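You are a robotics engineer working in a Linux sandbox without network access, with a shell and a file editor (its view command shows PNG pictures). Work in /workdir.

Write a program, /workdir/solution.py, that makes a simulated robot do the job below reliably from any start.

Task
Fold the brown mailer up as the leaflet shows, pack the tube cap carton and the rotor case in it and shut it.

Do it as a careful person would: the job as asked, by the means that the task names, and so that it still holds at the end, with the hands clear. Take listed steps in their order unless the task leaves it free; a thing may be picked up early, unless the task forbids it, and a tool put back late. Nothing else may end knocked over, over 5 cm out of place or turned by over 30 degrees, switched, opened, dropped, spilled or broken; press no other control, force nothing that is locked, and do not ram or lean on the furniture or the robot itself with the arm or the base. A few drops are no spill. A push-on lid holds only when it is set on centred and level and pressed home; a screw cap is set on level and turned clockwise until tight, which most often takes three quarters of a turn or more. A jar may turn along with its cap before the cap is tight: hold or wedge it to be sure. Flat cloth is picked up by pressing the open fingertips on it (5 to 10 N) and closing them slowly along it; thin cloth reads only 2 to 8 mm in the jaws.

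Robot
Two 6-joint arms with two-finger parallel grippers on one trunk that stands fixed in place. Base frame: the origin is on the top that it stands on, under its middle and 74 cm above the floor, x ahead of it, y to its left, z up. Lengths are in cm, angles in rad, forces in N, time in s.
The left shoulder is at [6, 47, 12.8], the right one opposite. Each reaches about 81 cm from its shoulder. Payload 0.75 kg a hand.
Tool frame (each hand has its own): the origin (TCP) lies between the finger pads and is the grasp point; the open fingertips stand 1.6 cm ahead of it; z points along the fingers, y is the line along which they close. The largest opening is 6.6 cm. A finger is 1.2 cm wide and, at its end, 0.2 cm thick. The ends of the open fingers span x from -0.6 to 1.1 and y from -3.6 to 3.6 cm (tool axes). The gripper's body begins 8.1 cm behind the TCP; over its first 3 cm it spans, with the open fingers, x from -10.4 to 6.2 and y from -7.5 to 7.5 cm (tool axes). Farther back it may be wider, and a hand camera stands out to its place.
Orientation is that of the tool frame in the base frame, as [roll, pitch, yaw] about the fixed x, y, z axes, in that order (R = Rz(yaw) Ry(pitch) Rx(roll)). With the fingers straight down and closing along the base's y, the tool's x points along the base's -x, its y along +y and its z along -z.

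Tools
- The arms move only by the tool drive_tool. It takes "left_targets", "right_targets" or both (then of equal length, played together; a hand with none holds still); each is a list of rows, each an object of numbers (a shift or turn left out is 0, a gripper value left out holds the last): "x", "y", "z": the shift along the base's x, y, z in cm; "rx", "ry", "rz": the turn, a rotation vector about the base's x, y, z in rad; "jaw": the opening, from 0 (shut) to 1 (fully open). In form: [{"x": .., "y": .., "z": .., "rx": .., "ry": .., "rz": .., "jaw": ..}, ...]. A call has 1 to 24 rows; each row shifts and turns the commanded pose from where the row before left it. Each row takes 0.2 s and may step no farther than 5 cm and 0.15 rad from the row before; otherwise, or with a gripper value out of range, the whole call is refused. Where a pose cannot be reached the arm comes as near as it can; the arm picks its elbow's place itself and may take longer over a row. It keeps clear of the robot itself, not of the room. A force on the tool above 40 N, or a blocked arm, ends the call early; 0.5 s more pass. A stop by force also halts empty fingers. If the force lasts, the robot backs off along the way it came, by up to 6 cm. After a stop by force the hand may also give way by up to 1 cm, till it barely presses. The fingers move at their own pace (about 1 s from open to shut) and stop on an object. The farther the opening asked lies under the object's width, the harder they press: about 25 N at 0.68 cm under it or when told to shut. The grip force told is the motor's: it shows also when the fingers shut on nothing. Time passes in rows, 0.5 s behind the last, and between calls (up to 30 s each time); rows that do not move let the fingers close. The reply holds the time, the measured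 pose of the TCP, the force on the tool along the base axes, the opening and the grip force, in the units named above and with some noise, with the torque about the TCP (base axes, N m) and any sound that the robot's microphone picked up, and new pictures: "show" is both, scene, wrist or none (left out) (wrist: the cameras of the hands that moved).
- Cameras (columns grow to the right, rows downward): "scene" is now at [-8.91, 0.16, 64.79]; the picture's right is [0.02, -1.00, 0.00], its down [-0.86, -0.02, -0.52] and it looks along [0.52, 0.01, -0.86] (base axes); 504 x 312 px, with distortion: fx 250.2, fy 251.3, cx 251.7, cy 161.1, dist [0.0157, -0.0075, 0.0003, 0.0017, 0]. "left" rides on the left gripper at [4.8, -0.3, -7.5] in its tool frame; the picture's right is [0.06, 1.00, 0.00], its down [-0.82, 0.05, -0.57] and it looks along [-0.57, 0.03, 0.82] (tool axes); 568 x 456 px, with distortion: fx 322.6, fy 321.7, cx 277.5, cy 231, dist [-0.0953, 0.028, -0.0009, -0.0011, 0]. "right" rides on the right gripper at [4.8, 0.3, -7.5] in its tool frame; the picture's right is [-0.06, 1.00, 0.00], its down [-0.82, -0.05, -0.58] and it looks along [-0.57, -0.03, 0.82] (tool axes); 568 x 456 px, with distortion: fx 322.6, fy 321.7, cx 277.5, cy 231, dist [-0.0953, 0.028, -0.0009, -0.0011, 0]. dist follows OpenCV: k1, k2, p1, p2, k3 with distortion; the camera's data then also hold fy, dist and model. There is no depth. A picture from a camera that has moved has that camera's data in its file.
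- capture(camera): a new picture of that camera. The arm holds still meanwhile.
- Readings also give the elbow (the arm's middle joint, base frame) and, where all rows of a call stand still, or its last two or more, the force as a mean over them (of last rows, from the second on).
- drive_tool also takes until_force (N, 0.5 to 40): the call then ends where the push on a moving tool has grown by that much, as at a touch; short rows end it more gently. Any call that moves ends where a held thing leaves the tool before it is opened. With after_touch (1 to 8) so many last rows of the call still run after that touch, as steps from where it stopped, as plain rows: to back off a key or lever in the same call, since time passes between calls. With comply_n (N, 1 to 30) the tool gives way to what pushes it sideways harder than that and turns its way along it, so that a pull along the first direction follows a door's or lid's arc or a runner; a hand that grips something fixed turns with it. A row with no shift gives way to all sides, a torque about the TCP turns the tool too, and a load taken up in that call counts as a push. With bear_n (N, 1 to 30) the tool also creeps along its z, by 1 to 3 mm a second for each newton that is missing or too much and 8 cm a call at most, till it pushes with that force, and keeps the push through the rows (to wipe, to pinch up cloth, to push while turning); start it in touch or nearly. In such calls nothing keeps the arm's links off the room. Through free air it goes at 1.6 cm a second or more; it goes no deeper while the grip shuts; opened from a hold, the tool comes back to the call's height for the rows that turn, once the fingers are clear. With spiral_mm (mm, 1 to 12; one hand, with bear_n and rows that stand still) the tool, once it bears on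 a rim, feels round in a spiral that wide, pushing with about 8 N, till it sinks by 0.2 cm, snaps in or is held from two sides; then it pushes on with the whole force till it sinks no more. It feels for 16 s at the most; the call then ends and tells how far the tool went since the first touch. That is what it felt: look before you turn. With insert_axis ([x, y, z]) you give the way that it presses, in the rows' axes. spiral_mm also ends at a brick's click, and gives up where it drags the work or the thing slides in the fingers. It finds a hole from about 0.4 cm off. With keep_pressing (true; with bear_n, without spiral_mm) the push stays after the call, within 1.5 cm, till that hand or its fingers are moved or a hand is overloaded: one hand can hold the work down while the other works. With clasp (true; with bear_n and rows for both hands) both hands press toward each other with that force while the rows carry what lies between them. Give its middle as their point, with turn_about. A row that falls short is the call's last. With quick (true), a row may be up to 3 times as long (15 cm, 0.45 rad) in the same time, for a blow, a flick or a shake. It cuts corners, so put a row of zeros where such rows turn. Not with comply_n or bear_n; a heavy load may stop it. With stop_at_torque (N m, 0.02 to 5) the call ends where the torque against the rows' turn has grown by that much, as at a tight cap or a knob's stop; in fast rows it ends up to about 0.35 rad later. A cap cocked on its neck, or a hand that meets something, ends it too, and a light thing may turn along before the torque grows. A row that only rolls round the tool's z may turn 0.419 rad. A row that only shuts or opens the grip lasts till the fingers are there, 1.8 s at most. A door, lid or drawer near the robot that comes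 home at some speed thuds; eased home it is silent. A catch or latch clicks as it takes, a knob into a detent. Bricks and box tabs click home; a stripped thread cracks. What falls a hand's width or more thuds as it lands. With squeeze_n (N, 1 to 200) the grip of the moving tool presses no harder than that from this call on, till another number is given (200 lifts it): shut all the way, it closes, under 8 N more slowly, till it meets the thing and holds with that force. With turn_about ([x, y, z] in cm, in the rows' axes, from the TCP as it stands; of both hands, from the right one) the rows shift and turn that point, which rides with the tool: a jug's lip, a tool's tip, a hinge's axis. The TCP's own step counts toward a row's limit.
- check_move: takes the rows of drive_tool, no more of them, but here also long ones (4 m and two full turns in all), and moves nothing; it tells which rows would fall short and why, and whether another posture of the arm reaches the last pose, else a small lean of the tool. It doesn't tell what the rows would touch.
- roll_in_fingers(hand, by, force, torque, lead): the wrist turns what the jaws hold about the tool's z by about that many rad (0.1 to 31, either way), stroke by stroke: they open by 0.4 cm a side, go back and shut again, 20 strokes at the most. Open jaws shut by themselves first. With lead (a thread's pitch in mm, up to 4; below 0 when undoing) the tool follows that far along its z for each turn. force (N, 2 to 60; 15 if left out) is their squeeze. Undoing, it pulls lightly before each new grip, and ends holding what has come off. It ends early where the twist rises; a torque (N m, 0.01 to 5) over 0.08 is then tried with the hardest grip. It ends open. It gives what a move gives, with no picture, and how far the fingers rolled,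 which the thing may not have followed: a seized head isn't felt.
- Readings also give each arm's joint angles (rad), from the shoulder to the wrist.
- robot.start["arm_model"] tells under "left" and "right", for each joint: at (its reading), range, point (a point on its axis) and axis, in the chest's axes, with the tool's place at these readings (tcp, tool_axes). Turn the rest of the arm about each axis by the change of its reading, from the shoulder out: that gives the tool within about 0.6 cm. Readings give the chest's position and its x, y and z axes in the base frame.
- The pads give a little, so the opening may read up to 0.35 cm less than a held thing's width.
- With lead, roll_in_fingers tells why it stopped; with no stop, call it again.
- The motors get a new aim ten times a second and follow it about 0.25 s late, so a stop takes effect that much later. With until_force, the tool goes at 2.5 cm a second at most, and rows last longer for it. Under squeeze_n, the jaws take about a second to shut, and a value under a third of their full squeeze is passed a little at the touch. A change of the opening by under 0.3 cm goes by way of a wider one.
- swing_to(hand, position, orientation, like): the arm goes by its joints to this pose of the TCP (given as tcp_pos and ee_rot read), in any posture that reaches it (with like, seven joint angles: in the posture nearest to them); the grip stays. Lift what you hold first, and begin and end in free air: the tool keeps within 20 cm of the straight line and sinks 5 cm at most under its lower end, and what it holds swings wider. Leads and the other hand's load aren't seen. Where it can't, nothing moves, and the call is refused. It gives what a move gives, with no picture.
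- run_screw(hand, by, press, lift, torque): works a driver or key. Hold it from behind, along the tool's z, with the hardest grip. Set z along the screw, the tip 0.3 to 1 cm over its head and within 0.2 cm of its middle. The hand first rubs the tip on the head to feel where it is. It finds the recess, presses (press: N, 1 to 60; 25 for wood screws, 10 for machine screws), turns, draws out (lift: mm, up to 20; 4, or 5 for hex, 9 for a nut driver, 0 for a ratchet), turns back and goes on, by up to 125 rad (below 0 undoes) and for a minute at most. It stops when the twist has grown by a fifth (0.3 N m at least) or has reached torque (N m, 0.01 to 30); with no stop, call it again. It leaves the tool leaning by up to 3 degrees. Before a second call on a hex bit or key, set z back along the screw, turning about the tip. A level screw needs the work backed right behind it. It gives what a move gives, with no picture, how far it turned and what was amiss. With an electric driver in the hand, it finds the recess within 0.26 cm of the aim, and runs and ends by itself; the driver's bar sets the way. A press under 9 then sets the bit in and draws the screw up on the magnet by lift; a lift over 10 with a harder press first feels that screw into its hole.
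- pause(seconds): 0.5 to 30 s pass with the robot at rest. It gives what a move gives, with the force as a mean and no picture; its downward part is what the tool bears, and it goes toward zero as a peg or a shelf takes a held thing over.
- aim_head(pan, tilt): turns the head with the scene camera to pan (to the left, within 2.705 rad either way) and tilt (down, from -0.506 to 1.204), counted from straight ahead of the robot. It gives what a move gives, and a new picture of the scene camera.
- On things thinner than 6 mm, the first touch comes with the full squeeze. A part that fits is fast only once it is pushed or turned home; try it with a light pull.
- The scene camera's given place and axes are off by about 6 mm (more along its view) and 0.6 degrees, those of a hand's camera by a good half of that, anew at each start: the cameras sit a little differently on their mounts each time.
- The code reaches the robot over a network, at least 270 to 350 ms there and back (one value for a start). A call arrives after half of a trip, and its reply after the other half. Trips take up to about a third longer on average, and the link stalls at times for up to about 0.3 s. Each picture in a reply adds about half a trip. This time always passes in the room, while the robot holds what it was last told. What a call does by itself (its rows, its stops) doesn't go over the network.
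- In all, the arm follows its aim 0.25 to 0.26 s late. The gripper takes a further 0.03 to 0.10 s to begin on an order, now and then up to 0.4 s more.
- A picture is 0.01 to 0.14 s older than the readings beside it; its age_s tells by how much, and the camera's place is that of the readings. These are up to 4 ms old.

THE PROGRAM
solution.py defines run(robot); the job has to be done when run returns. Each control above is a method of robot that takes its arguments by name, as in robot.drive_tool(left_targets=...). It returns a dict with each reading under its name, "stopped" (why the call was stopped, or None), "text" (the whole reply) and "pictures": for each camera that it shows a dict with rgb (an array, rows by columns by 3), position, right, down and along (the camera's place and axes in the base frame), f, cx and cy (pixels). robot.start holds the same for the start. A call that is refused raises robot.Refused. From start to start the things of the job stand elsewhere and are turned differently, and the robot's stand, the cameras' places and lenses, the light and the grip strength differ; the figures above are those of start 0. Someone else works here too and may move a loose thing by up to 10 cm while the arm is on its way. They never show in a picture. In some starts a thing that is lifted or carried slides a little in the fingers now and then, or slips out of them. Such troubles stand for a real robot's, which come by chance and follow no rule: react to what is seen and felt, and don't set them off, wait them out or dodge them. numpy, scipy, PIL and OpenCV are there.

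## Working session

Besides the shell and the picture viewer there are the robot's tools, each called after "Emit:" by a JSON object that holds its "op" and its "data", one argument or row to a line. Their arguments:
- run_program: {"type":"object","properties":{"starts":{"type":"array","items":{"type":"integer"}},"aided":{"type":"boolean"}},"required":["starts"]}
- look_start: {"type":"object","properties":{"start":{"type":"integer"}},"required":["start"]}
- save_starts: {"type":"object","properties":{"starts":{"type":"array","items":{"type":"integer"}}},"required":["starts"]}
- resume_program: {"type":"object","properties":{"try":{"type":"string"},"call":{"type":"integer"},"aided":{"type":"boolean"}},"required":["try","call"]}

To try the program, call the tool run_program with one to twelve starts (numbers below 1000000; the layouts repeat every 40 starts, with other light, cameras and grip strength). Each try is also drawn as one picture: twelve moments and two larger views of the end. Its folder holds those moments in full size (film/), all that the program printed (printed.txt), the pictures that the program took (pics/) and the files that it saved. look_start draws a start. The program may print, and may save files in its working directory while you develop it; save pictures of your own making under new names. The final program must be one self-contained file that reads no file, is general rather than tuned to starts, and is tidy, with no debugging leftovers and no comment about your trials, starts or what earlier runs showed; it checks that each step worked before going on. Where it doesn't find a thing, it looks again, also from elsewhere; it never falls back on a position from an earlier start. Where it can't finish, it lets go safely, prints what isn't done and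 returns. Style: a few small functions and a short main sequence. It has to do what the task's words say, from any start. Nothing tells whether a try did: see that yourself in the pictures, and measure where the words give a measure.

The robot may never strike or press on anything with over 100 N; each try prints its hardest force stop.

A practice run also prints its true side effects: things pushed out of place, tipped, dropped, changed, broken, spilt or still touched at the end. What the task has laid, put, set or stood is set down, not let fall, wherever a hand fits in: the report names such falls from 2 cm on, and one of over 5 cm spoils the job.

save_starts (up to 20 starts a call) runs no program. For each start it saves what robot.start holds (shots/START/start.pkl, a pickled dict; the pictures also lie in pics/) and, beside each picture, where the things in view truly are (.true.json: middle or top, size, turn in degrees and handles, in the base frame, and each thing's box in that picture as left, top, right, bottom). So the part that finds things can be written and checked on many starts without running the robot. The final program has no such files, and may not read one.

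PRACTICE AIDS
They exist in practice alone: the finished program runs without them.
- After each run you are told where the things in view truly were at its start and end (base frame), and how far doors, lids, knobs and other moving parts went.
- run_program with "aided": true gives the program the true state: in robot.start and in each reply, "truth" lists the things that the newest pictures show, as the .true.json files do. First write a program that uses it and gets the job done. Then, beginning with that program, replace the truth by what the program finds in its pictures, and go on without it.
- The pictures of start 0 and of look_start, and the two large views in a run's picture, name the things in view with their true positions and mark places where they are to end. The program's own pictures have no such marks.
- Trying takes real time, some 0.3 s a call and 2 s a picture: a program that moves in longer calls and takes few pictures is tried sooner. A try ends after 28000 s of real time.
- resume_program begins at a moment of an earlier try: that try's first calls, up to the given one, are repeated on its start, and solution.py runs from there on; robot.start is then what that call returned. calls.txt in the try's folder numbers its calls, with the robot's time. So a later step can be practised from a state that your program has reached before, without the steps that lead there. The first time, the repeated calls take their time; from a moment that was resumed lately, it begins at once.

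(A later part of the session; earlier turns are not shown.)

```bash
cd /workdir && ls && wc -l src/*.py && cat src/1_model.py
```

```text
pics
runs
shots
solution.py
src
start0
tools
v
  287 src/1_model.py
  254 src/2_sight.py
   47 src/3_items.py
  172 src/4_moves.py
  131 src/5_skills.py
  249 src/6_steps.py
  120 src/7_packing.py
   65 src/8_main.py
 1325 total
"""Folds the brown mailer as its leaflet shows, packs the carton and the case in it and shuts it.

Lengths are in cm and forces in N. Fold and lean angles are in degrees, joint angles in rad.
Moves are given in the mailer's frame: u towards its front wall, v to the left, z up.
"""
import re
from typing import NamedTuple

import cv2
import numpy as np
from numpy.linalg import norm
from scipy.ndimage import uniform_filter1d
from scipy.spatial.transform import Rotation

U, V, Z = np.eye(3)
SIDE = {'left': 1, 'right': -1}
OTHER = {'left': 'right', 'right': 'left'}


class Trouble(Exception):
    """A step cannot go on as it was planned."""


# ---------------------------------------------------------------- geometry

def cos(degrees):
    return np.cos(np.radians(degrees))


def sin(degrees):
    return np.sin(np.radians(degrees))


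def tan(degrees):
    return np.tan(np.radians(degrees))


def unit(vector):
    return np.asarray(vector, float) / norm(vector)


def spin(vector):
    """The rotation matrix of a rotation vector."""
    return cv2.Rodrigues(np.asarray(vector, float))[0]


def turn(axis, degrees):
    return spin(axis * np.radians(degrees))


def rotvec(rotation):
    return Rotation.from_matrix(rotation).as_rotvec()


def wrap(degrees):
    return (degrees + 180) % 360 - 180


def tool(fingers, jaws):
    """Tool axes with z along `fingers` and y as near to `jaws` as that allows."""
    z = unit(fingers)
    x = unit(np.cross(jaws, z))
    return np.column_stack([x, np.cross(z, x), z])


def lean(forward, leftward, jaws):
    """Tool axes of a hand that points down and leans so many degrees along u and v."""
    return tool([-tan(forward), -tan(leftward), -1], jaws)


class Hinge:
    """A crease through `point`, whose panel lies along `outward` while it is flat."""

    def __init__(self, point, outward):
        self.point, self.outward = np.array(point, float), outward
        self.axis = np.cross(outward, Z)

    def along(self, angle):
        return self.outward * cos(angle) + Z * sin(angle)

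    def normal(self, angle):
        return self.along(angle + 90)

    def at(self, angle, radius, above=0.):
        return self.point + radius * self.along(angle) + above * self.normal(angle)

    def hand(self, angle, flip=1, slant=0):
        """Tool axes with the fingers in the panel's plane, pointing at the crease."""
        return tool(-self.along(angle) - tan(slant) * self.axis, flip * self.normal(angle))


# ---------------------------------------------------------------- the arms

LIMITS = np.array([[-3.05, 3.05], [-1.81, 1.22], [0.035, 3.1], [-3.05, 3.05], [-1.83, 2.19], [-3.05, 3.05]])
FLANGE = np.array([[0., 0, 1], [0, 1, 0], [-1, 0, 0]])
WRIST_TO_TCP = 19.97
TIP = np.array([0, 0, 1.6])
STIFFNESS = np.array([215, 265, 227, 30, 37, 30]) * 100.       # N cm per rad
STICTION = np.array([1.67, 3.45, 7.8, 2.49, 3.11, 2.71]) / 1000  # rad


def shoulder(hand):
    return np.array([6, 47 * SIDE[hand], 12.8])


def chain(hand, q):
    """The tool's place and axes, and a point on each joint's axis and that axis."""
    k, root = -SIDE[hand], shoulder(hand)
    column = spin(Z * k * q[0])
    upper = column @ spin(V * q[1])
    fore = upper @ spin(V * (q[2] - np.pi / 2))
    rolled = fore @ spin(U * k * q[3])
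    bent = rolled @ spin(V * q[4])
    elbow = root + upper @ [6, 0, 30]
    wrist = elbow + 30 * fore[:, 0]
    points = np.array([root, root, elbow, wrist, wrist, wrist])
    axes = np.array([k * Z, column[:, 1], column[:, 1], k * fore[:, 0], rolled[:, 1], k * bent[:, 0]])
    return wrist + WRIST_TO_TCP * bent[:, 0], bent @ spin(U * k * q[5]) @ FLANGE, points, axes


def forward(hand, q):
    return chain(hand, q)[:2]


def jacobian(hand, q, tip):
    place, rotation, points, axes = chain(hand, q)
    return np.vstack([np.cross(axes, place + rotation @ tip - points).T, axes.T])


def inverse(hand, place, rotation, wrist):
    """Joint angles for a tool pose, the wrist bent down (1) or up (-1); None out of reach."""
    k, upper = -SIDE[hand], np.hypot(6, 30)
    x, y, z = place - WRIST_TO_TCP * rotation[:, 2] - shoulder(hand)
    reach = norm([x, y, z])
    if not 7 < reach < upper + 29.7:
        return None
    rise, swivel = np.arctan2(z, np.hypot(x, y)), np.arctan2(y, x)
    q2 = np.pi / 2 - rise - np.arccos((upper ** 2 + reach ** 2 - 900) / (2 * upper * reach)) - np.arctan2(6, 30)
    pitch = np.arccos((900 + reach ** 2 - upper ** 2) / (60 * reach)) - rise
    m = (spin(Z * swivel) @ spin(V * pitch)).T @ rotation @ FLANGE.T
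    q = np.array([k * swivel, q2, np.pi / 2 + pitch - q2, k * np.arctan2(wrist * m[1, 0], -wrist * m[2, 0]),
                  wrist * np.arccos(np.clip(m[0, 0], -1, 1)), k * np.arctan2(wrist * m[0, 1], wrist * m[0, 2])])
    return q if np.all((LIMITS[:, 0] <= q) & (q <= LIMITS[:, 1])) else None


def lead(hand, q, way):
    """How far the soft joints must be aimed beyond q for their sag and their friction."""
    _, rotation, points, axes = chain(hand, q)

    def moment(point):
        return -np.cross(axes, point - points)[:, 2] / 100

    wrist = points[3]
    load = (6.63 * moment(points[2]) * [1, 1, 0, 0, 0, 0] + 12 * moment(wrist) * [1, 1, 1, 0, 0, 0]
            + moment(wrist + 91 * rotation[:, 2] - 7.85 * rotation[:, 0]) - moment(wrist))
    return (way * abs(load) * [0, 1.45, 0, 0, 0, 0] - load * [0, 2.66, 2.44, 7.56, 2.52, 0]) / 1000 + way * STICTION


def read_pose(reply, hand):
    return np.array(reply[f'{hand}_tcp_pos'], float), Rotation.from_euler('xyz', reply[f'{hand}_ee_rot']).as_matrix()


def read_joints(reply, hand):
    """The joint readings, made finer by the reading of the tool's pose."""
    q = np.delete(np.array(reply[f'{hand}_joint angles'], float), 2)
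    place, rotation = read_pose(reply, hand)
    near, turned = forward(hand, q)
    scale = np.repeat([1, 20], 3)
    slope = jacobian(hand, q, np.zeros(3)) * scale[:, None]
    miss = np.r_[place - near, rotvec(rotation @ turned.T)] * scale
    return q + np.linalg.solve(slope.T @ slope + np.eye(6), slope.T @ miss)


# ---------------------------------------------------------------- the mailer

HALF_CARD = 0.15


def blank():
    """Each panel of the flat blank: its parent, its crease and its outline."""
    def mirrored(*half):
        return np.vstack([half, np.array(half)[::-1] * [1, -1]])

    def crease(outward, distance):
        return Hinge(outward * distance + HALF_CARD * Z, outward)

    panels = {'base': (None, None, mirrored((5.16, 8.33), (-5.16, 8.33))),
              'front': ('base', crease(U, 5.16), mirrored((5.16, 8), (11, 8), (11, 1.05))),
              'back': ('base', crease(-U, 5.16), mirrored((-5.16, 8), (-11.02, 8))),
              'lid': ('back', crease(-U, 11.02), mirrored((-11.02, 7.35), (-20.98, 7.35))),
              'flap': ('lid', crease(-U, 20.98), mirrored((-20.98, 6.8), (-24.6, 6.78), (-25.8, 6.2), (-26.3, 5)))}
    ear = np.array([(5.35, 8), (10.8, 8), (10.65, 10.2), (9.2, 12.7), (5.7, 12.7), (5.35, 12.35)])
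    wing = [(-11.3, 7.2), (-11.9, 9), (-12.9, 10.3), (-14.2, 11.3), (-15.7, 12.1), (-18.6, 12.1), (-20.4, 7.2)]
    inner = [(4.85, 14.92), (4.55, 20.5), (0.9, 20.5), (0.9, 20.7), (-0.9, 20.7), (-0.9, 20.5), (-4.55, 20.5),
             (-4.85, 14.92)]
    for side, s in SIDE.items():
        for name, parent, distance, outline in (
                ('front ear', 'front', 8, ear),
                ('back ear', 'back', 8, ear * [-1, 1]),
                ('wing', 'lid', 7.2, wing),
                ('outer', 'base', 8.33, [(5.25, 8.33), (5.25, 14.23), (-5.25, 14.23), (-5.25, 8.33)]),
                ('top', f'{side} outer', 14.23, [(4.85, 14.23), (4.85, 14.92), (-4.85, 14.92), (-4.85, 14.23)]),
                ('inner', f'{side} top', 14.92, inner)):
            panels[f'{side} {name}'] = parent, crease(s * V, distance), np.array(outline) * [1, s]
    return panels


def edge_points(outline):
    """Points along an outline, with the edge's direction at each (zero at the corners)."""
    points, directions = [], []
    for start, end in zip(outline, np.roll(outline, -1, 0)):
        length = norm(end - start)
        for step in np.r_[0, np.arange(0.4, length - 0.3, 0.7)]:
            points.append([*(start + (end - start) * step / length), HALF_CARD])
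            directions.append([*((end - start) / length * (step > 0)), 0])
    return np.array(points), np.array(directions)


PANELS = blank()
FOLDS = list(PANELS)[1:]
EDGES = {name: edge_points(outline) for name, (_, _, outline) in PANELS.items()}


def lineage(name):
    """The folds that move a panel."""
    return [] if name == 'base' else lineage(PANELS[name][0]) + [name]


class Mailer:
    """Where the mailer is believed to lie and how far each crease is folded."""

    def __init__(self):
        self.state = dict.fromkeys(['x', 'y', 'heading'] + FOLDS, 0.)

    def __getitem__(self, name):
        return self.state[name]

    def set(self, side='', **angles):
        self.state.update({f'{side} {name}'.strip(): angle for name, angle in angles.items()})

    @property
    def centre(self):
        return np.array([self['x'], self['y'], 0])

    @property
    def axes(self):
        return turn(Z, self['heading'])

    def to_base(self, point):
        return self.centre + np.asarray(point, float) @ self.axes.T

    def from_base(self, point):
        return (np.asarray(point, float) - self.centre) @ self.axes

    def place(self, name, changes=()):
        """The rotation and the shift that take a panel from the flat blank to where it stands."""
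        angles = {**self.state, **dict(changes)}
        rotation, shift = np.eye(3), np.zeros(3)
        for fold in lineage(name):
            hinge = PANELS[fold][1]
            bend = turn(hinge.axis, angles[fold])
            rotation, shift = rotation @ bend, shift + rotation @ (hinge.point - bend @ hinge.point)
        return rotation, shift

    def on(self, name, u, v, above=0., changes=()):
        """Where the point (u, v) of the flat blank is, `above` its middle layer on the inner side."""
        rotation, shift = self.place(name, changes)
        return rotation @ [u, v, HALF_CARD + above] + shift

    def edges(self):
        """For each panel in the base frame: its edge points, their directions and its normal."""
        found, centre, axes = [], self.centre, self.axes
        for name, (points, directions) in EDGES.items():
            rotation, shift = self.place(name)
            rotation = axes @ rotation
            found.append((points @ rotation.T + axes @ shift + centre, directions @ rotation.T, rotation[:, 2]))
        return found

    def twists(self):
        """The motion (turn, shift of the origin) that one unit of each entry of the state causes."""
        lines = [(Z, self.centre)]
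        for name in FOLDS:
            rotation, shift = self.place(name)
            hinge = PANELS[name][1]
            lines.append((self.axes @ rotation @ hinge.axis, self.to_base(rotation @ hinge.point + shift)))
        turns = np.radians([np.r_[axis, np.cross(point, axis)] for axis, point in lines])
        return np.vstack([np.r_[0, 0, 0, U], np.r_[0, 0, 0, V], turns])
```

```bash
cd /workdir && cat src/2_sight.py src/3_items.py
```

```text
# ---------------------------------------------------------------- seeing

# What each camera's given pose may be off by: joint offsets, then shift and turn on its mount.
WRIST_DOUBT = np.r_[np.radians([1, 1, 1, 2.5, 2.5, 2.5]), [0.3] * 3, np.radians([0.4] * 3)]
CAMERA_DOUBT = np.r_[WRIST_DOUBT, WRIST_DOUBT, [0.7] * 3, np.radians([0.7] * 3)]
CAMERA_SLOTS = {'left': slice(0, 12), 'right': slice(12, 24), 'scene': slice(24, 30)}
PICTURE_DOUBT = np.r_[[0.04] * 3, np.radians([0.1] * 3)]
MOVED_BY = np.array([[True] * 3 + [fold in lineage(name) for fold in FOLDS] for name in PANELS])


def sample(image, pixels):
    """The image's values at these pixels, zero outside it."""
    flat = pixels.reshape(-1, pixels.shape[-2], 2).astype(np.float32)
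    return cv2.remap(image, flat, None, cv2.INTER_LINEAR).reshape(pixels.shape[:-1] + image.shape[2:])


class View:
    """One picture, told apart into card, bright background and the dark robot."""

    def __init__(self, camera, reply, errors, table):
        self.camera, self.lens = camera, reply['pictures'][camera]
        self.rgb = self.lens['rgb'].astype(np.float32)
        origin = np.array(self.lens['position'], float)
        axes = Rotation.from_matrix(np.column_stack([self.lens[k] for k in ('right', 'down', 'along')])).as_matrix()
        self.mount = origin, axes
        if camera in SIDE:
            self.q = read_joints(reply, camera)
            place, rotation = read_pose(reply, camera)
            self.mount = (origin - place) @ rotation, rotation.T @ axes
        self.correct(errors)
        smooth = cv2.GaussianBlur(self.rgb, (0, 0), 0.8) + 6
        tint = np.log(smooth[..., :1] / smooth[..., 1:])
        light = smooth[..., 1] / np.percentile(smooth[::4, ::4, 1], 90)
        if camera not in table:
            table[camera] = self.table_tint(tint, light)
        self.tint, self.light = tint - table[camera], light
        redder, warmer = np.moveaxis(self.tint, -1, 0)
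        self.card = ((warmer > 0.21) & (redder > np.interp(warmer, [0.25, 0.4], [0.09, 0.03]))).astype(np.float32)
        self.clear = (1 - self.card) * (light > np.where(redder < 0.03, 0.27, 0.42))

    def table_tint(self, tint, light):
        """The colour of the table, which is the greenest of the bright things at its level."""
        ground = np.stack(np.meshgrid(np.arange(-5, 30), np.arange(-40, 40), [0]), -1).reshape(-1, 3)
        pixels = self.project(ground)
        tints = sample(tint, pixels)[self.shows(pixels) & (sample(light, pixels) > 0.6)]
        return np.median(tints[tints[:, 0] < np.percentile(tints[:, 0], 10) + 0.06], axis=0)

    def correct(self, errors):
        """Put the camera where these errors say it is, and note how each of them moves it."""
        error = errors[CAMERA_SLOTS[self.camera]]
        origin, axes = self.mount
        twists = []
        if self.camera in SIDE:
            place, rotation, points, joints = chain(self.camera, self.q + error[:6])
            origin, axes = place + rotation @ origin, rotation @ axes
            twists = [np.hstack([joints, np.cross(points, joints)])]
        self.origin, self.axes = origin + axes @ error[-6:-3], axes @ spin(error[-3:])
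        self.twists = np.vstack(twists + [np.hstack([0 * axes, axes.T]),
                                          np.hstack([axes.T, np.cross(self.origin, axes.T)])])

    def project(self, points):
        """The pixels of points in the base frame; far outside the picture for those behind the lens."""
        seen = (points - self.origin) @ self.axes
        x, y = (np.clip(seen[..., i] / np.maximum(seen[..., 2], 1), -3, 3) for i in (0, 1))
        k1, k2, p1, p2, _ = self.lens['dist']
        r2 = x * x + y * y
        gain = 1 + k1 * np.minimum(r2, 2) + k2 * np.minimum(r2, 2) ** 2
        column = self.lens['f'] * (x * gain + 2 * p1 * x * y + p2 * (r2 + 2 * x * x)) + self.lens['cx']
        row = self.lens['fy'] * (y * gain + 2 * p2 * x * y + p1 * (r2 + 2 * y * y)) + self.lens['cy']
        return np.where(seen[..., 2:] > 1, np.stack([column, row], -1), -1e5)

    def shows(self, pixels, margin=2):
        return np.all((pixels > margin) & (pixels < np.array(self.rgb.shape[1::-1]) - 1 - margin), axis=-1)

    def silhouette(self, edges):
        mask = np.zeros(self.card.shape, np.uint8)
        slabs = [np.vstack([points + HALF_CARD * normal, points - HALF_CARD * normal]) for points, _, normal in edges]
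        for pixels in np.split(self.project(np.vstack(slabs)), np.cumsum([len(slab) for slab in slabs])[:-1]):
            pixels = pixels[pixels[:, 0] > -1e4]
            if len(pixels) > 2:
                cv2.fillConvexPoly(mask, cv2.convexHull((pixels * 8).astype(np.int32)), 1, shift=3)
        return mask

    def cover(self, edges):
        """How many square cm of card, and of background, show where the mailer is believed to be."""
        mask = self.silhouette(edges)
        scale = (norm(edges[0][0][0] - self.origin) / self.lens['f']) ** 2
        return np.array([cv2.mean(kind, mask)[0] for kind in (self.card, self.clear)]) * cv2.countNonZero(mask) * scale

    def outline(self, edges):
        """The edge points that stand against the background: place, pixel, outward direction and panel."""
        points, directions = (np.vstack([edge[i] for edge in edges] * 2) for i in (0, 1))
        panels = np.concatenate([[i] * len(edge[0]) for i, edge in enumerate(edges)] * 2)
        normals = np.array([edge[2] for edge in edges])[panels] * HALF_CARD
        pixels = self.project(points)
        along = self.project(points + 0.1 * directions) - pixels
        length = norm(along, axis=1, keepdims=True)
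        outward = along[:, ::-1] * [1, -1] / (length + 1e-9) * np.repeat([1, -1], len(points) // 2)[:, None]
        points = points + normals * np.sign(np.sum((self.project(points + normals) - pixels) * outward, 1))[:, None]
        pixels = self.project(points)
        beyond = sample(self.silhouette(edges), pixels[:, None] + np.array([[2.5], [4], [7]]) * outward[:, None])
        free = ~beyond.any(1) & (length[:, 0] > 0.12) & self.shows(pixels, 8)
        return points[free], pixels[free], outward[free], panels[free]

    def find_edges(self, pixels, outward, reach):
        """How far outward from each pixel the card truly ends, and whether it was seen to."""
        steps = np.arange(-int(reach.max()) - 8, int(reach.max()) + 9.)
        lines = pixels[:, None] + steps[:, None] * outward[:, None]
        aside = 1.5 * outward[:, None, ::-1] * [1, -1]
        colour = sum(sample(self.rgb, lines + k * aside) for k in (-1, 0, 1)) / 3
        contrast = norm(np.gradient(colour, axis=1), axis=2)
        inside = np.roll(uniform_filter1d(sample(self.card, lines), 5, axis=1), 3, 1)
        outside = np.roll(uniform_filter1d(sample(self.clear, lines), 5, axis=1), -4, 1)
        peak = (contrast >= np.roll(contrast, 1, 1)) & (contrast > np.roll(contrast, -1, 1))
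        near = abs(steps) <= reach[:, None]
        score = contrast * (peak & near & (inside > 0.35) & (outside > 0.85)) / (1 + (steps / reach[:, None]) ** 2)
        rows, best = np.arange(len(pixels)), np.clip(score.argmax(1), 1, len(steps) - 2)
        before, top, after = (contrast[rows, best + k] for k in (-1, 0, 1))
        return steps[best] + 0.5 * (before - after) / (before - 2 * top + after - 1e-6), score.max(1) > 3


class Sight:
    """A Kalman filter for the cameras' errors and the mailer's state, fed with the mailer's outline."""

    def __init__(self, box):
        self.box, self.table = box, {}
        self.slots = {name: len(CAMERA_DOUBT) + i for i, name in enumerate(box.state)}
        self.errors = self.covariance = None

    def views(self, reply):
        """The reply's pictures, with the scene camera's last."""
        return [View(camera, reply, self.errors, self.table) for camera in sorted(reply['pictures'])]

    def doubt(self, names, amount):
        for name in names:
            self.covariance[self.slots[name], self.slots[name]] += amount ** 2

    def doubt_place(self, amount):
        self.doubt('xy', amount)
        self.doubt(['heading'], 4 * amount)

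    def evidence(self, view, narrowing):
        """The normal equations that one picture gives for the whole state."""
        points, pixels, outward, panels = view.outline(self.box.edges())
        if len(points) < 8:
            return 0 * self.covariance, 0 * self.covariance[0]
        slope = np.stack([np.sum((view.project(points + 0.01 * axis) - pixels) * outward, 1) for axis in (U, V, Z)], 1)
        wrench = 100 * np.hstack([np.cross(points, slope), slope])
        rows = np.zeros((len(points), len(self.covariance)))
        rows[:, CAMERA_SLOTS[view.camera]] = -wrench @ view.twists.T
        rows[:, len(self.errors):] = wrench @ self.box.twists().T * MOVED_BY[panels]
        noise = np.hypot(0.7, 0.05 * norm(wrench[:, 3:], axis=1))
        spread = np.sqrt(np.sum(rows @ self.covariance * rows, 1))
        reach = np.minimum(3 * spread, 60) * narrowing + 3 * noise
        offset, seen = view.find_edges(pixels, outward, reach)
        weight = seen / (noise ** 2 + (reach - 3 * noise) ** 2 / 9) / (1 + (offset / (0.4 * reach)) ** 2)
        shake = wrench @ view.twists[-6:].T * PICTURE_DOUBT
        weighted = weight[:, None] * shake
        left = rows.T * weight - rows.T @ weighted @ np.linalg.solve(np.eye(6) + shake.T @ weighted, weighted.T)
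        return left @ rows, left @ offset

    def fit(self, views):
        """Bring the estimate into line with the mailer's outline in these pictures."""
        prior = now = np.r_[self.errors, list(self.box.state.values())]
        for narrowing in (1, 0.7, 0.45, 0.25, 0.12, 0.05, 0, 0):
            for view in views:
                view.correct(self.errors)
            information, pull = map(sum, zip(*[self.evidence(view, narrowing) for view in views]))
            gain = np.eye(len(now)) + self.covariance @ information
            now = now + np.linalg.solve(gain, self.covariance @ pull + prior - now)
            self.errors = now[:len(self.errors)]
            self.box.state.update(zip(self.box.state, now[len(self.errors):]))
        self.covariance = np.linalg.solve(gain, self.covariance)

    def agreement(self, views):
        """The share of card among what shows where the mailer is believed to be."""
        card, clear = sum(view.cover(self.box.edges()) for view in views)
        return (card + 1) / (card + clear + 1)

    def scan(self, views, name, values, reluctance=0.):
        """Give one entry of the state that of these values which covers the most card."""
        believed, scores = self.box[name], {}
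        for value in [believed, *values]:
            self.box.state[name] = value
            edges = self.box.edges()
            card, clear = sum(view.cover(edges) for view in views)
            scores[value] = card - clear - reluctance * min(abs(value - believed), 30)
        self.box.state[name] = max(scores, key=scores.get)
        return max(scores.values())

    def settle(self, views, strides=(2, 1, 0.5)):
        """Shift and turn the estimate till it covers the card."""
        for stride in strides:
            for name, size in (('x', stride), ('y', stride), ('heading', 4 * stride)):
                score = self.scan(views, name, self.box[name] + size * np.array([-1, 1]))
        return score

    def locate(self, view):
        """Search the table for the mailer, with no use of where it was."""
        ground = np.stack(np.meshgrid(np.arange(-40, 41), np.arange(-30, 31), [0], indexing='ij'), -1)[:, :, 0]
        seen = sample(view.card - view.clear, view.project(ground + [20, 0, 0]))
        guesses = []
        for heading in range(-180, 180, 12):
            self.box.set(x=20, y=0, heading=heading)
            shape = sample(view.silhouette(self.box.edges()), view.project(ground + [20, 0, 0]))
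            match = cv2.filter2D(seen, -1, shape.astype(np.float32), borderType=cv2.BORDER_CONSTANT)[24:57, 10:51]
            x, y = np.unravel_index(match.argmax(), match.shape)
            guesses.append((match.max(), x + 4., y - 20., heading))
        found = []
        for _, x, y, heading in sorted(guesses)[-4:]:
            self.box.set(x=x, y=y, heading=heading)
            found.append((self.settle([view]), self.box['x'], self.box['y'], self.box['heading']))
        self.box.set(**dict(zip(('x', 'y', 'heading'), max(found)[1:])))
        self.doubt_place(1.5)

    def calibrate(self, shots):
        """Learn the cameras' errors from several sets of views of the flat blank; tell whether they agree."""
        self.errors = np.zeros(len(CAMERA_DOUBT))
        self.covariance = np.diag(np.r_[CAMERA_DOUBT, np.zeros(len(self.box.state))] ** 2)
        usual = np.inf
        for *wrists, scene in shots:
            if self.agreement([scene]) < usual - 0.04:
                self.locate(scene)
                self.fit([scene])
            self.fit(wrists)
            scene.correct(self.errors)
            usual = self.agreement([scene])
        return min(usual, self.agreement(wrists)) > 0.88

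    def refit(self, views, folds, amount):
        """Fit the mailer alone, with a doubt of `amount` cm in its place and most of all in these folds."""
        self.covariance = 0 * self.covariance
        self.doubt_place(amount)
        self.doubt(FOLDS, 3 * amount)
        self.doubt(folds, 12 * amount)
        self.fit(views)

    def follow(self, views, folds):
        """Measure the mailer after a step that may have moved it, and left these folds at any angle."""
        self.settle(views)
        if self.agreement(views) < 0.75:
            self.locate(views[-1])
        for _ in range(2):
            for name in folds:
                self.scan(views, name, np.arange(-48, 130, 6), reluctance=0.3)
            self.settle(views)
        self.refit(views, folds, 0.5)

    def glance(self, views, folds):
        if self.agreement(views) < 0.7:
            raise Trouble('the mailer is not where it was')
        self.refit(views, folds, 0.25)


# ---------------------------------------------------------------- the items

SIZES = {'carton': np.array([8.0, 4.8, 1.8]), 'case': np.array([7.2, 4.4, 1.8])}


def grid(*axes):
    return np.stack(np.meshgrid(*axes), -1).reshape(-1, len(axes))


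def item_colour(view, name):
    """Where a picture has the item's colour: blue for the case, white or green for the carton."""
    redder, warmer = np.moveaxis(view.tint, -1, 0)
    if name == 'case':
        return np.clip(-warmer / 0.2 - 1, 0, 1)
    return (1 - view.card) * (view.light > 0.25) * (warmer > -0.25) * np.clip(abs(redder) / 0.05 - 0.4, 0, 1)


def item_scores(view, name, colour, poses, gap):
    """How clearly the item's colour ends at its four edges, for each pose (x, y, z of its foot, heading)."""
    half, height = SIZES[name][:2] / 2, SIZES[name][2]
    outward = np.array([1, 1j, -1, -1j])[:, None]
    rim = outward * (np.tile(half, 2)[:, None] + 1j * np.tile(half[::-1], 2)[:, None] * np.linspace(-0.8, 0.8, 7))
    x, y, foot, heading = poses.T[:, :, None, None]
    turned = np.exp(1j * np.radians(heading))
    rim, outward = x + 1j * y + rim * turned, outward * turned
    z = foot + height * (((complex(*view.origin[:2]) - rim) / outward).real < 0)
    inside, outside = (view.project(np.stack([side.real, side.imag, z], -1))
                       for side in (rim - gap * outward, rim + gap * outward))
    return np.mean((sample(colour, inside) - sample(colour, outside)) * view.shows(outside), axis=(1, 2))


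def spot_item(view, name, near=None):
    """The item's score and pose in a picture, anywhere on the table or close to the pose `near`."""
    colour = item_colour(view, name)
    if near is None:
        poses = grid(np.arange(-6., 40), np.arange(-54., 55), [0], [0])
        hits = sample(colour, view.project(poses[:, :3] + 1.6 * (Z + np.array([U, V, -U, -V])[:, None]))).mean(0)
        poses = poses[np.argsort(hits * (np.hypot(*poses.T[:2]) > 9) > 0.2)[-1500:]]
        trials = [poses + [0, 0, 0, heading] for heading in range(0, 180, 15)]
        near = np.vstack(trials)[np.argmax([item_scores(view, name, colour, part, 0.7) for part in trials])]
    steps = np.arange(-3, 4)
    for stride in (0.4, 0.2, 0.08):
        poses = near + grid(steps, steps, [0], 12 * steps) * stride
        near = poses[item_scores(view, name, colour, poses, 0.05 + stride).argmax()]
    return item_scores(view, name, colour, near[None], 0.5)[0], near
```

```bash
cd /workdir && cat src/4_moves.py src/5_skills.py
```

```text
# ---------------------------------------------------------------- moving

OPEN = 6.6
FULL_SQUEEZE = 200
ROWS_PER_CALL = 24


class Goal(NamedTuple):
    """A pose of the fingertips, with the opening and the push to have there; None keeps what is."""
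    point: np.ndarray = None
    axes: np.ndarray = None
    jaw: float = None
    force: np.ndarray = 0 * Z
    stride: float = 2.


class Arm:
    """What one arm was last told, in its true joint angles."""

    def __init__(self, hand, reply):
        self.hand, self.offsets, self.tip, self.jaw = hand, np.zeros(6), TIP, OPEN
        self.halt(reply)

    def measured(self, reply):
        return read_joints(reply, self.hand) + self.offsets

    def halt(self, reply):
        """Take note of a stop, which leaves the commanded pose only roughly known."""
        self.q, self.way, self.force, self.unsure = self.measured(reply), np.zeros(6), 0 * Z, True
        self.command = forward(self.hand, self.q - self.offsets + lead(self.hand, self.q, self.way))

    def row(self, q, force, jaw):
        """The row that brings the soft joints to q, with this push at the fingertips."""
        self.way = np.clip(self.way + (q - self.q) / 0.002, -1, 1)
        self.q, self.force, self.jaw = q, force, jaw
        push = force @ jacobian(self.hand, q, self.tip)[:3] / STIFFNESS
        place, rotation = forward(self.hand, q - self.offsets + lead(self.hand, q, self.way) + push)
        shift, twist = place - self.command[0], rotvec(rotation @ self.command[1].T)
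        share = 1 / max(1, norm(shift) / 4.95, norm(twist) / 0.149)
        self.command = self.command[0] + share * shift, spin(share * twist) @ self.command[1]
        values = np.r_[share * shift, share * twist, np.clip(jaw / OPEN, 0, 1)]
        return dict(zip(('x', 'y', 'z', 'rx', 'ry', 'rz', 'jaw'), values.tolist()))


class Job:
    """The robot, what is known about the mailer and the items, and moves in the mailer's frame."""

    def __init__(self, robot):
        self.robot, self.reply, self.box = robot, robot.start, Mailer()
        self.sight = Sight(self.box)
        self.arms = {hand: Arm(hand, self.reply) for hand in SIDE}
        self.packed = {}

    def call(self, control, **arguments):
        try:
            self.reply = getattr(self.robot, control)(**arguments)
        except self.robot.Refused as refusal:
            raise Trouble(f'{control} was refused: {refusal}') from None

    def width(self, hand):
        return self.reply[f'{hand}_grip_width']

    def pose(self, hand, measured=False):
        """The fingertips' place and axes as last told, or as measured."""
        arm = self.arms[hand]
        place, rotation = forward(hand, arm.measured(self.reply) if measured else arm.q)
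        return self.box.from_base(place + rotation @ arm.tip), self.box.axes.T @ rotation

    def lag(self, hand):
        return self.pose(hand, measured=True)[0] - self.pose(hand)[0]

    def fixed(self, point, axes, jaw=OPEN):
        """The goal for a pose that is given in the base frame."""
        return Goal(self.box.from_base(point), self.box.axes.T @ axes, jaw)

    def joints(self, hand, point, axes, wrist):
        rotation = self.box.axes @ axes
        q = inverse(hand, self.box.to_base(point) - rotation @ self.arms[hand].tip, rotation, wrist)
        if q is None:
            raise Trouble(f'the {hand} hand cannot reach')
        return q

    def plan(self, hand, goals):
        """The joint angles, push and opening for each row of straight moves through these goals."""
        arm, plan = self.arms[hand], []
        last = Goal(*self.pose(hand), arm.jaw, arm.force @ self.box.axes)
        for goal in goals:
            goal = Goal(*(old if new is None else new for old, new in zip(last, goal)))
            shift, twist, push = goal.point - last.point, rotvec(goal.axes @ last.axes.T), goal.force - last.force
            count = 1 + int(max(norm(shift) / goal.stride, norm(twist) / 0.11, norm(push) / 5))
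            for k in np.arange(1, count + 1) / count:
                q = self.joints(hand, last.point + k * shift, spin(k * twist) @ last.axes, np.sign(arm.q[4]))
                plan.append((q, self.box.axes @ (last.force + k * push), last.jaw + k * (goal.jaw - last.jaw)))
            last = goal
        if abs(np.diff([arm.q] + [q for q, _, _ in plan], axis=0)).max() > 0.8:
            raise Trouble(f'the {hand} wrist cannot follow')
        return plan

    def route(self, hand, goal, tip=TIP, wrist=1):
        """A plan that goes by the joints through free air, after a swing where the arm needs one."""
        arm = self.arms[hand]
        arm.tip = tip
        q = self.joints(hand, goal.point, goal.axes, wrist)
        if arm.unsure or wrist * arm.q[4] < 0:
            self.swing(hand, self.joints(hand, np.maximum(goal.point, [-np.inf, -np.inf, 10]), goal.axes, wrist))
        poses = [forward(hand, between) for between in np.linspace(arm.q, q, 21)]
        count = 1 + int(20 * max(max(norm(b[0] - a[0]) / 4, norm(rotvec(b[1] @ a[1].T)) / 0.13)
                                 for a, b in zip(poses, poses[1:])))
        return [(between, 0 * Z, goal.jaw) for between in np.linspace(arm.q, q, count + 1)[1:]]

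    def swing(self, hand, q):
        arm = self.arms[hand]
        place, rotation = forward(hand, q - arm.offsets)
        self.call('swing_to', hand=hand, position=place.tolist(), like=np.insert(q, 2, 0).tolist(),
                  orientation=Rotation.from_matrix(rotation).as_euler('xyz').tolist())
        if self.reply['stopped']:
            self.halt()
            raise Trouble(self.reply['stopped'])
        arm.way, arm.q, arm.command, arm.unsure = np.sign(q - arm.q), q, (place, rotation), False

    def halt(self):
        for arm in self.arms.values():
            arm.halt(self.reply)

    def play(self, plans, wait=1, show='none', stops=3, **options):
        """Run these hands' plans together. Go on after a harmless stop; raise Trouble after any other."""
        count = max(map(len, plans.values())) + wait
        plans = {hand: plan + plan[-1:] * (count - len(plan)) for hand, plan in plans.items()}
        for first in range(0, count, ROWS_PER_CALL):
            end = first + ROWS_PER_CALL
            rows = {f'{hand}_targets': [self.arms[hand].row(*state) for state in plan[first:end]]
                    for hand, plan in plans.items()}
            self.call('drive_tool', **rows, **options, show=show if end >= count else 'none')
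            stopped, cut = self.reply['stopped'], re.search(r'row (\d+).*', self.reply['text'])
            if stopped or cut:
                reached = first + (int(cut[1]) - 1 if cut else 0)
                rest = {hand: plans[hand][reached:] if hand in plans else [(arm.q, arm.force, arm.jaw)]
                        for hand, arm in self.arms.items()}
                self.halt()
                if not stops or (stopped and 'left the tool' not in stopped):
                    raise Trouble(stopped or cut[0])
                return self.play(rest, 1, show, stops - 1, **options)

    def move(self, hand, *goals, **options):
        self.play({hand: self.plan(hand, goals)}, **options)

    def to_post(self, hand, x, y, z, forward_lean, outward_lean, roll):
        """The route to a pose for looking, which is given for the left hand and mirrored for the right."""
        s = SIDE[hand]
        axes = lean(forward_lean, s * outward_lean, s * U) @ turn(Z, s * roll)
        return self.route(hand, self.fixed([x, s * y, z], axes))

    def look_from(self, *pose):
        self.play({hand: self.to_post(hand, *pose) for hand in SIDE}, 2, 'both')
        return self.sight.views(self.reply)

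    def survey(self, folds=()):
        """Take the hands out of the way, and measure where the mailer is and how far these folds stand."""
        self.sight.follow(self.look_from(*LOOKOUT), folds)

    def approach(self, hand, goal, tip=TIP, wrist=1, folds=()):
        """Travel to a goal near the mailer and measure the mailer once more from there."""
        self.play({hand: self.route(hand, goal, tip, wrist)}, 2, 'wrist')
        self.sight.glance(self.sight.views(self.reply), folds)

    def grip(self, hand, least=0.1, most=0.7, force=0 * Z, squeeze=FULL_SQUEEZE):
        """Shut the jaws, and make sure by their width that they hold the right thing."""
        self.move(hand, Goal(jaw=0, force=force), wait=3, squeeze_n=squeeze)
        if not least < self.width(hand) < most:
            raise Trouble(f'the {hand} hand missed its grip')


# ---------------------------------------------------------------- handling the card

CARD_FRICTION = 0.7
ARM_STIFFNESS = 3.5  # N per cm, sideways


def hold(job, hand, spot, axes, jaw, force=12):
    """Press the mailer down with the fingertips."""
    spot = np.array(spot, float)
    job.approach(hand, Goal(spot + 7 * Z, axes, jaw), TIP - 0.6 * np.sign(axes[2, 0]) * U)
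    job.move(hand, Goal(spot + 1.2 * Z), Goal(spot, force=-4 * Z, stride=0.4), Goal(force=-force * Z))
    if abs(job.lag(hand)[2]) > 0.55:
        raise Trouble(f'the {hand} hand did not come down on the card')


def release(job, hand, jaw=None, distance=5, then=5 * Z):
    """Let go where the hand has got to, and draw it back along its fingers."""
    point, axes = job.pose(hand, measured=True)
    back = point - distance * axes[:, 2]
    job.move(hand, Goal(point, axes), Goal(jaw=jaw), Goal(back), Goal(back + then, stride=3), wait=0,
             squeeze_n=FULL_SQUEEZE)


def drag(job, hands, x, heading=0):
    """Slide the mailer to the robot's centre line with the hands that hold it; the first one presses it down."""
    box, holder = job.box, hands[0]
    grips = {hand: (*job.pose(hand), job.arms[hand].force) for hand in hands}

    def slide(target, pull):
        start = np.array([box['x'], box['y'], box['heading']])
        plans = {hand: [] for hand in hands}
        for place in np.linspace(start, target, 3 + int(norm((target - start) * [1, 1, 0.25])))[1:]:
            box.set(**dict(zip(('x', 'y', 'heading'), place)))
            for hand, (point, axes, force) in grips.items():
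                q = job.joints(hand, point, axes, np.sign(job.arms[hand].q[4]))
                plans[hand].append((q, force + pull * (hand == holder), job.arms[hand].jaw))
        job.play(plans)
        return box.axes @ job.lag(holder) * [1, 1, 0]

    target, way = np.array([x, 0, heading]), x * U - box.centre
    pull = -CARD_FRICTION * grips[holder][2][2] * way / max(norm(way), 1)
    lag = slide(target, pull)
    if norm(lag) > 0.6:
        lag = slide(target, pull - ARM_STIFFNESS * lag)
    slide(target + lag, 0 * Z)


def crease(job, hand, edge, outward, flip, squeeze=12, tilt=45, jaw=OPEN):
    """Start a fold: one fingertip holds the card down while the other one lifts its edge."""
    axis, press = np.cross(outward, Z), -(squeeze + 1.5) * Z
    upright = tool(-Z, -flip * outward)
    spot = edge - (jaw - 0.3) * outward + 0.3 * Z
    job.approach(hand, Goal(spot + 5 * Z, turn(axis, -4) @ upright, jaw), TIP + flip * jaw / 2 * V)
    job.move(hand, Goal(spot + Z), Goal(spot, force=-6 * Z, stride=0.4))
    job.move(hand, Goal(job.pose(hand, measured=True)[0], turn(axis, -3) @ upright, force=press), wait=0)
    job.grip(hand, jaw - 1.8, jaw + 0.2, press, squeeze)
    job.arms[hand].tip = TIP + flip * job.width(hand) / 2 * V
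    spot = job.pose(hand)[0] + job.lag(hand) * [1, 1, 0]
    job.move(hand, *[Goal(spot, turn(axis, angle) @ upright, force=press) for angle in np.linspace(0, tilt, 14)])
    job.move(hand, Goal(jaw=min(OPEN, job.width(hand) + 0.5), force=press), Goal(spot + 0.3 * Z),
             Goal(spot + 2 * Z - 1.5 * job.pose(hand)[1][:, 2]), Goal(spot + 7 * Z), wait=0, squeeze_n=FULL_SQUEEZE)


def scoop(job, hand, panel, hinge, length, angle, flip, slant=0, wrist=1):
    """Get one finger under a barely raised panel, with the hand at `angle`, and pinch it up to that angle."""
    axes = hinge.hand(angle, flip, slant)

    def entry(back):
        under_edge = hinge.at(job.box[panel], length, -HALF_CARD) - 0.45 * hinge.normal(angle)
        depth = min(2.3, (under_edge[2] - 0.15 - 0.2 * cos(angle)) / sin(angle) - 0.6 * abs(sin(slant)))
        jaw = depth * tan(angle - job.box[panel]) + 1.5
        point = under_edge - depth * hinge.along(angle) + jaw / 2 * hinge.normal(angle)
        return Goal(point - back * axes[:, 2], axes, jaw), depth / cos(angle - job.box[panel])

    def squeezed(fold):
        gap = depth * sin(angle - fold)
        point = hinge.at(fold, length - depth) - gap / 2 * hinge.normal(angle)
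        return Goal(point, jaw=gap + 0.3, force=-2 * Z * (fold > job.box[panel]), stride=1)

    job.approach(hand, entry(4)[0], wrist=wrist, folds=[panel])
    inside, depth = entry(0)
    job.move(hand, entry(3)[0], inside._replace(stride=1))
    job.move(hand, *map(squeezed, np.linspace(job.box[panel], angle, 6)), wait=0)
    job.box.state[panel] = angle
    job.grip(hand, force=-2 * Z)


def pinch(job, hand, panel, spot, fingers, flip, jaw=3.2, distance=7, wrist=1):
    """Take a raised panel between the jaws; `spot` and `fingers` are given on the flat blank."""
    def at(back):
        axes = job.box.place(panel)[0] @ tool(fingers, flip * Z)
        return Goal(job.box.on(panel, *spot) - back * axes[:, 2], axes, jaw)

    job.approach(hand, at(distance), wrist=wrist, folds=lineage(panel))
    job.move(hand, at(distance - 1), at(0), wait=0)
    job.grip(hand)


def carry(job, hand, panel, stages, forces=0 * Z):
    """Move the hand that grips a panel so that its innermost folds pass through these stages."""
    box, stages = job.box, np.reshape(stages, (len(stages), -1))
    folds = lineage(panel)[-stages.shape[1]:]
    (point, axes), (rotation, shift) = job.pose(hand), box.place(panel)
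    point, axes = (point - shift) @ rotation, rotation.T @ axes
    last, goals = np.r_[[box[fold] for fold in folds], job.arms[hand].force @ box.axes], []
    for stage in np.hstack([stages, np.broadcast_to(forces, (len(stages), 3))]):
        for between in np.linspace(last, stage, 2 + int(abs(stage - last)[:-3].max() / 6.2))[1:]:
            box.state.update(zip(folds, between))
            rotation, shift = box.place(panel)
            goals.append(Goal(rotation @ point + shift, rotation @ axes, force=between[-3:]))
        last = stage
    job.move(hand, *goals)
    if job.width(hand) < 0.1:
        raise Trouble(f'the {panel} slipped out of the {hand} hand')


def hold_side(job, hand):
    """Hold the mailer by this hand's side: on the flat wall, or on top of the finished one."""
    s = SIDE[hand]
    if job.box[f'{hand} outer'] > 80:
        hold(job, hand, [0, 7.9 * s, 6.2], lean(0, 35 * s, s * U), 6)
    else:
        hold(job, hand, [0, 11.5 * s, 0.3], lean(0, 30 * s, s * U), OPEN)


def hold_front(job, hand):
    s = SIDE[hand]
    pinch(job, hand, 'front', (9, 2.8 * s), [-cos(35), -s * sin(35), 0], -s, jaw=3)
    carry(job, hand, 'front', [91], -8 * Z)
```

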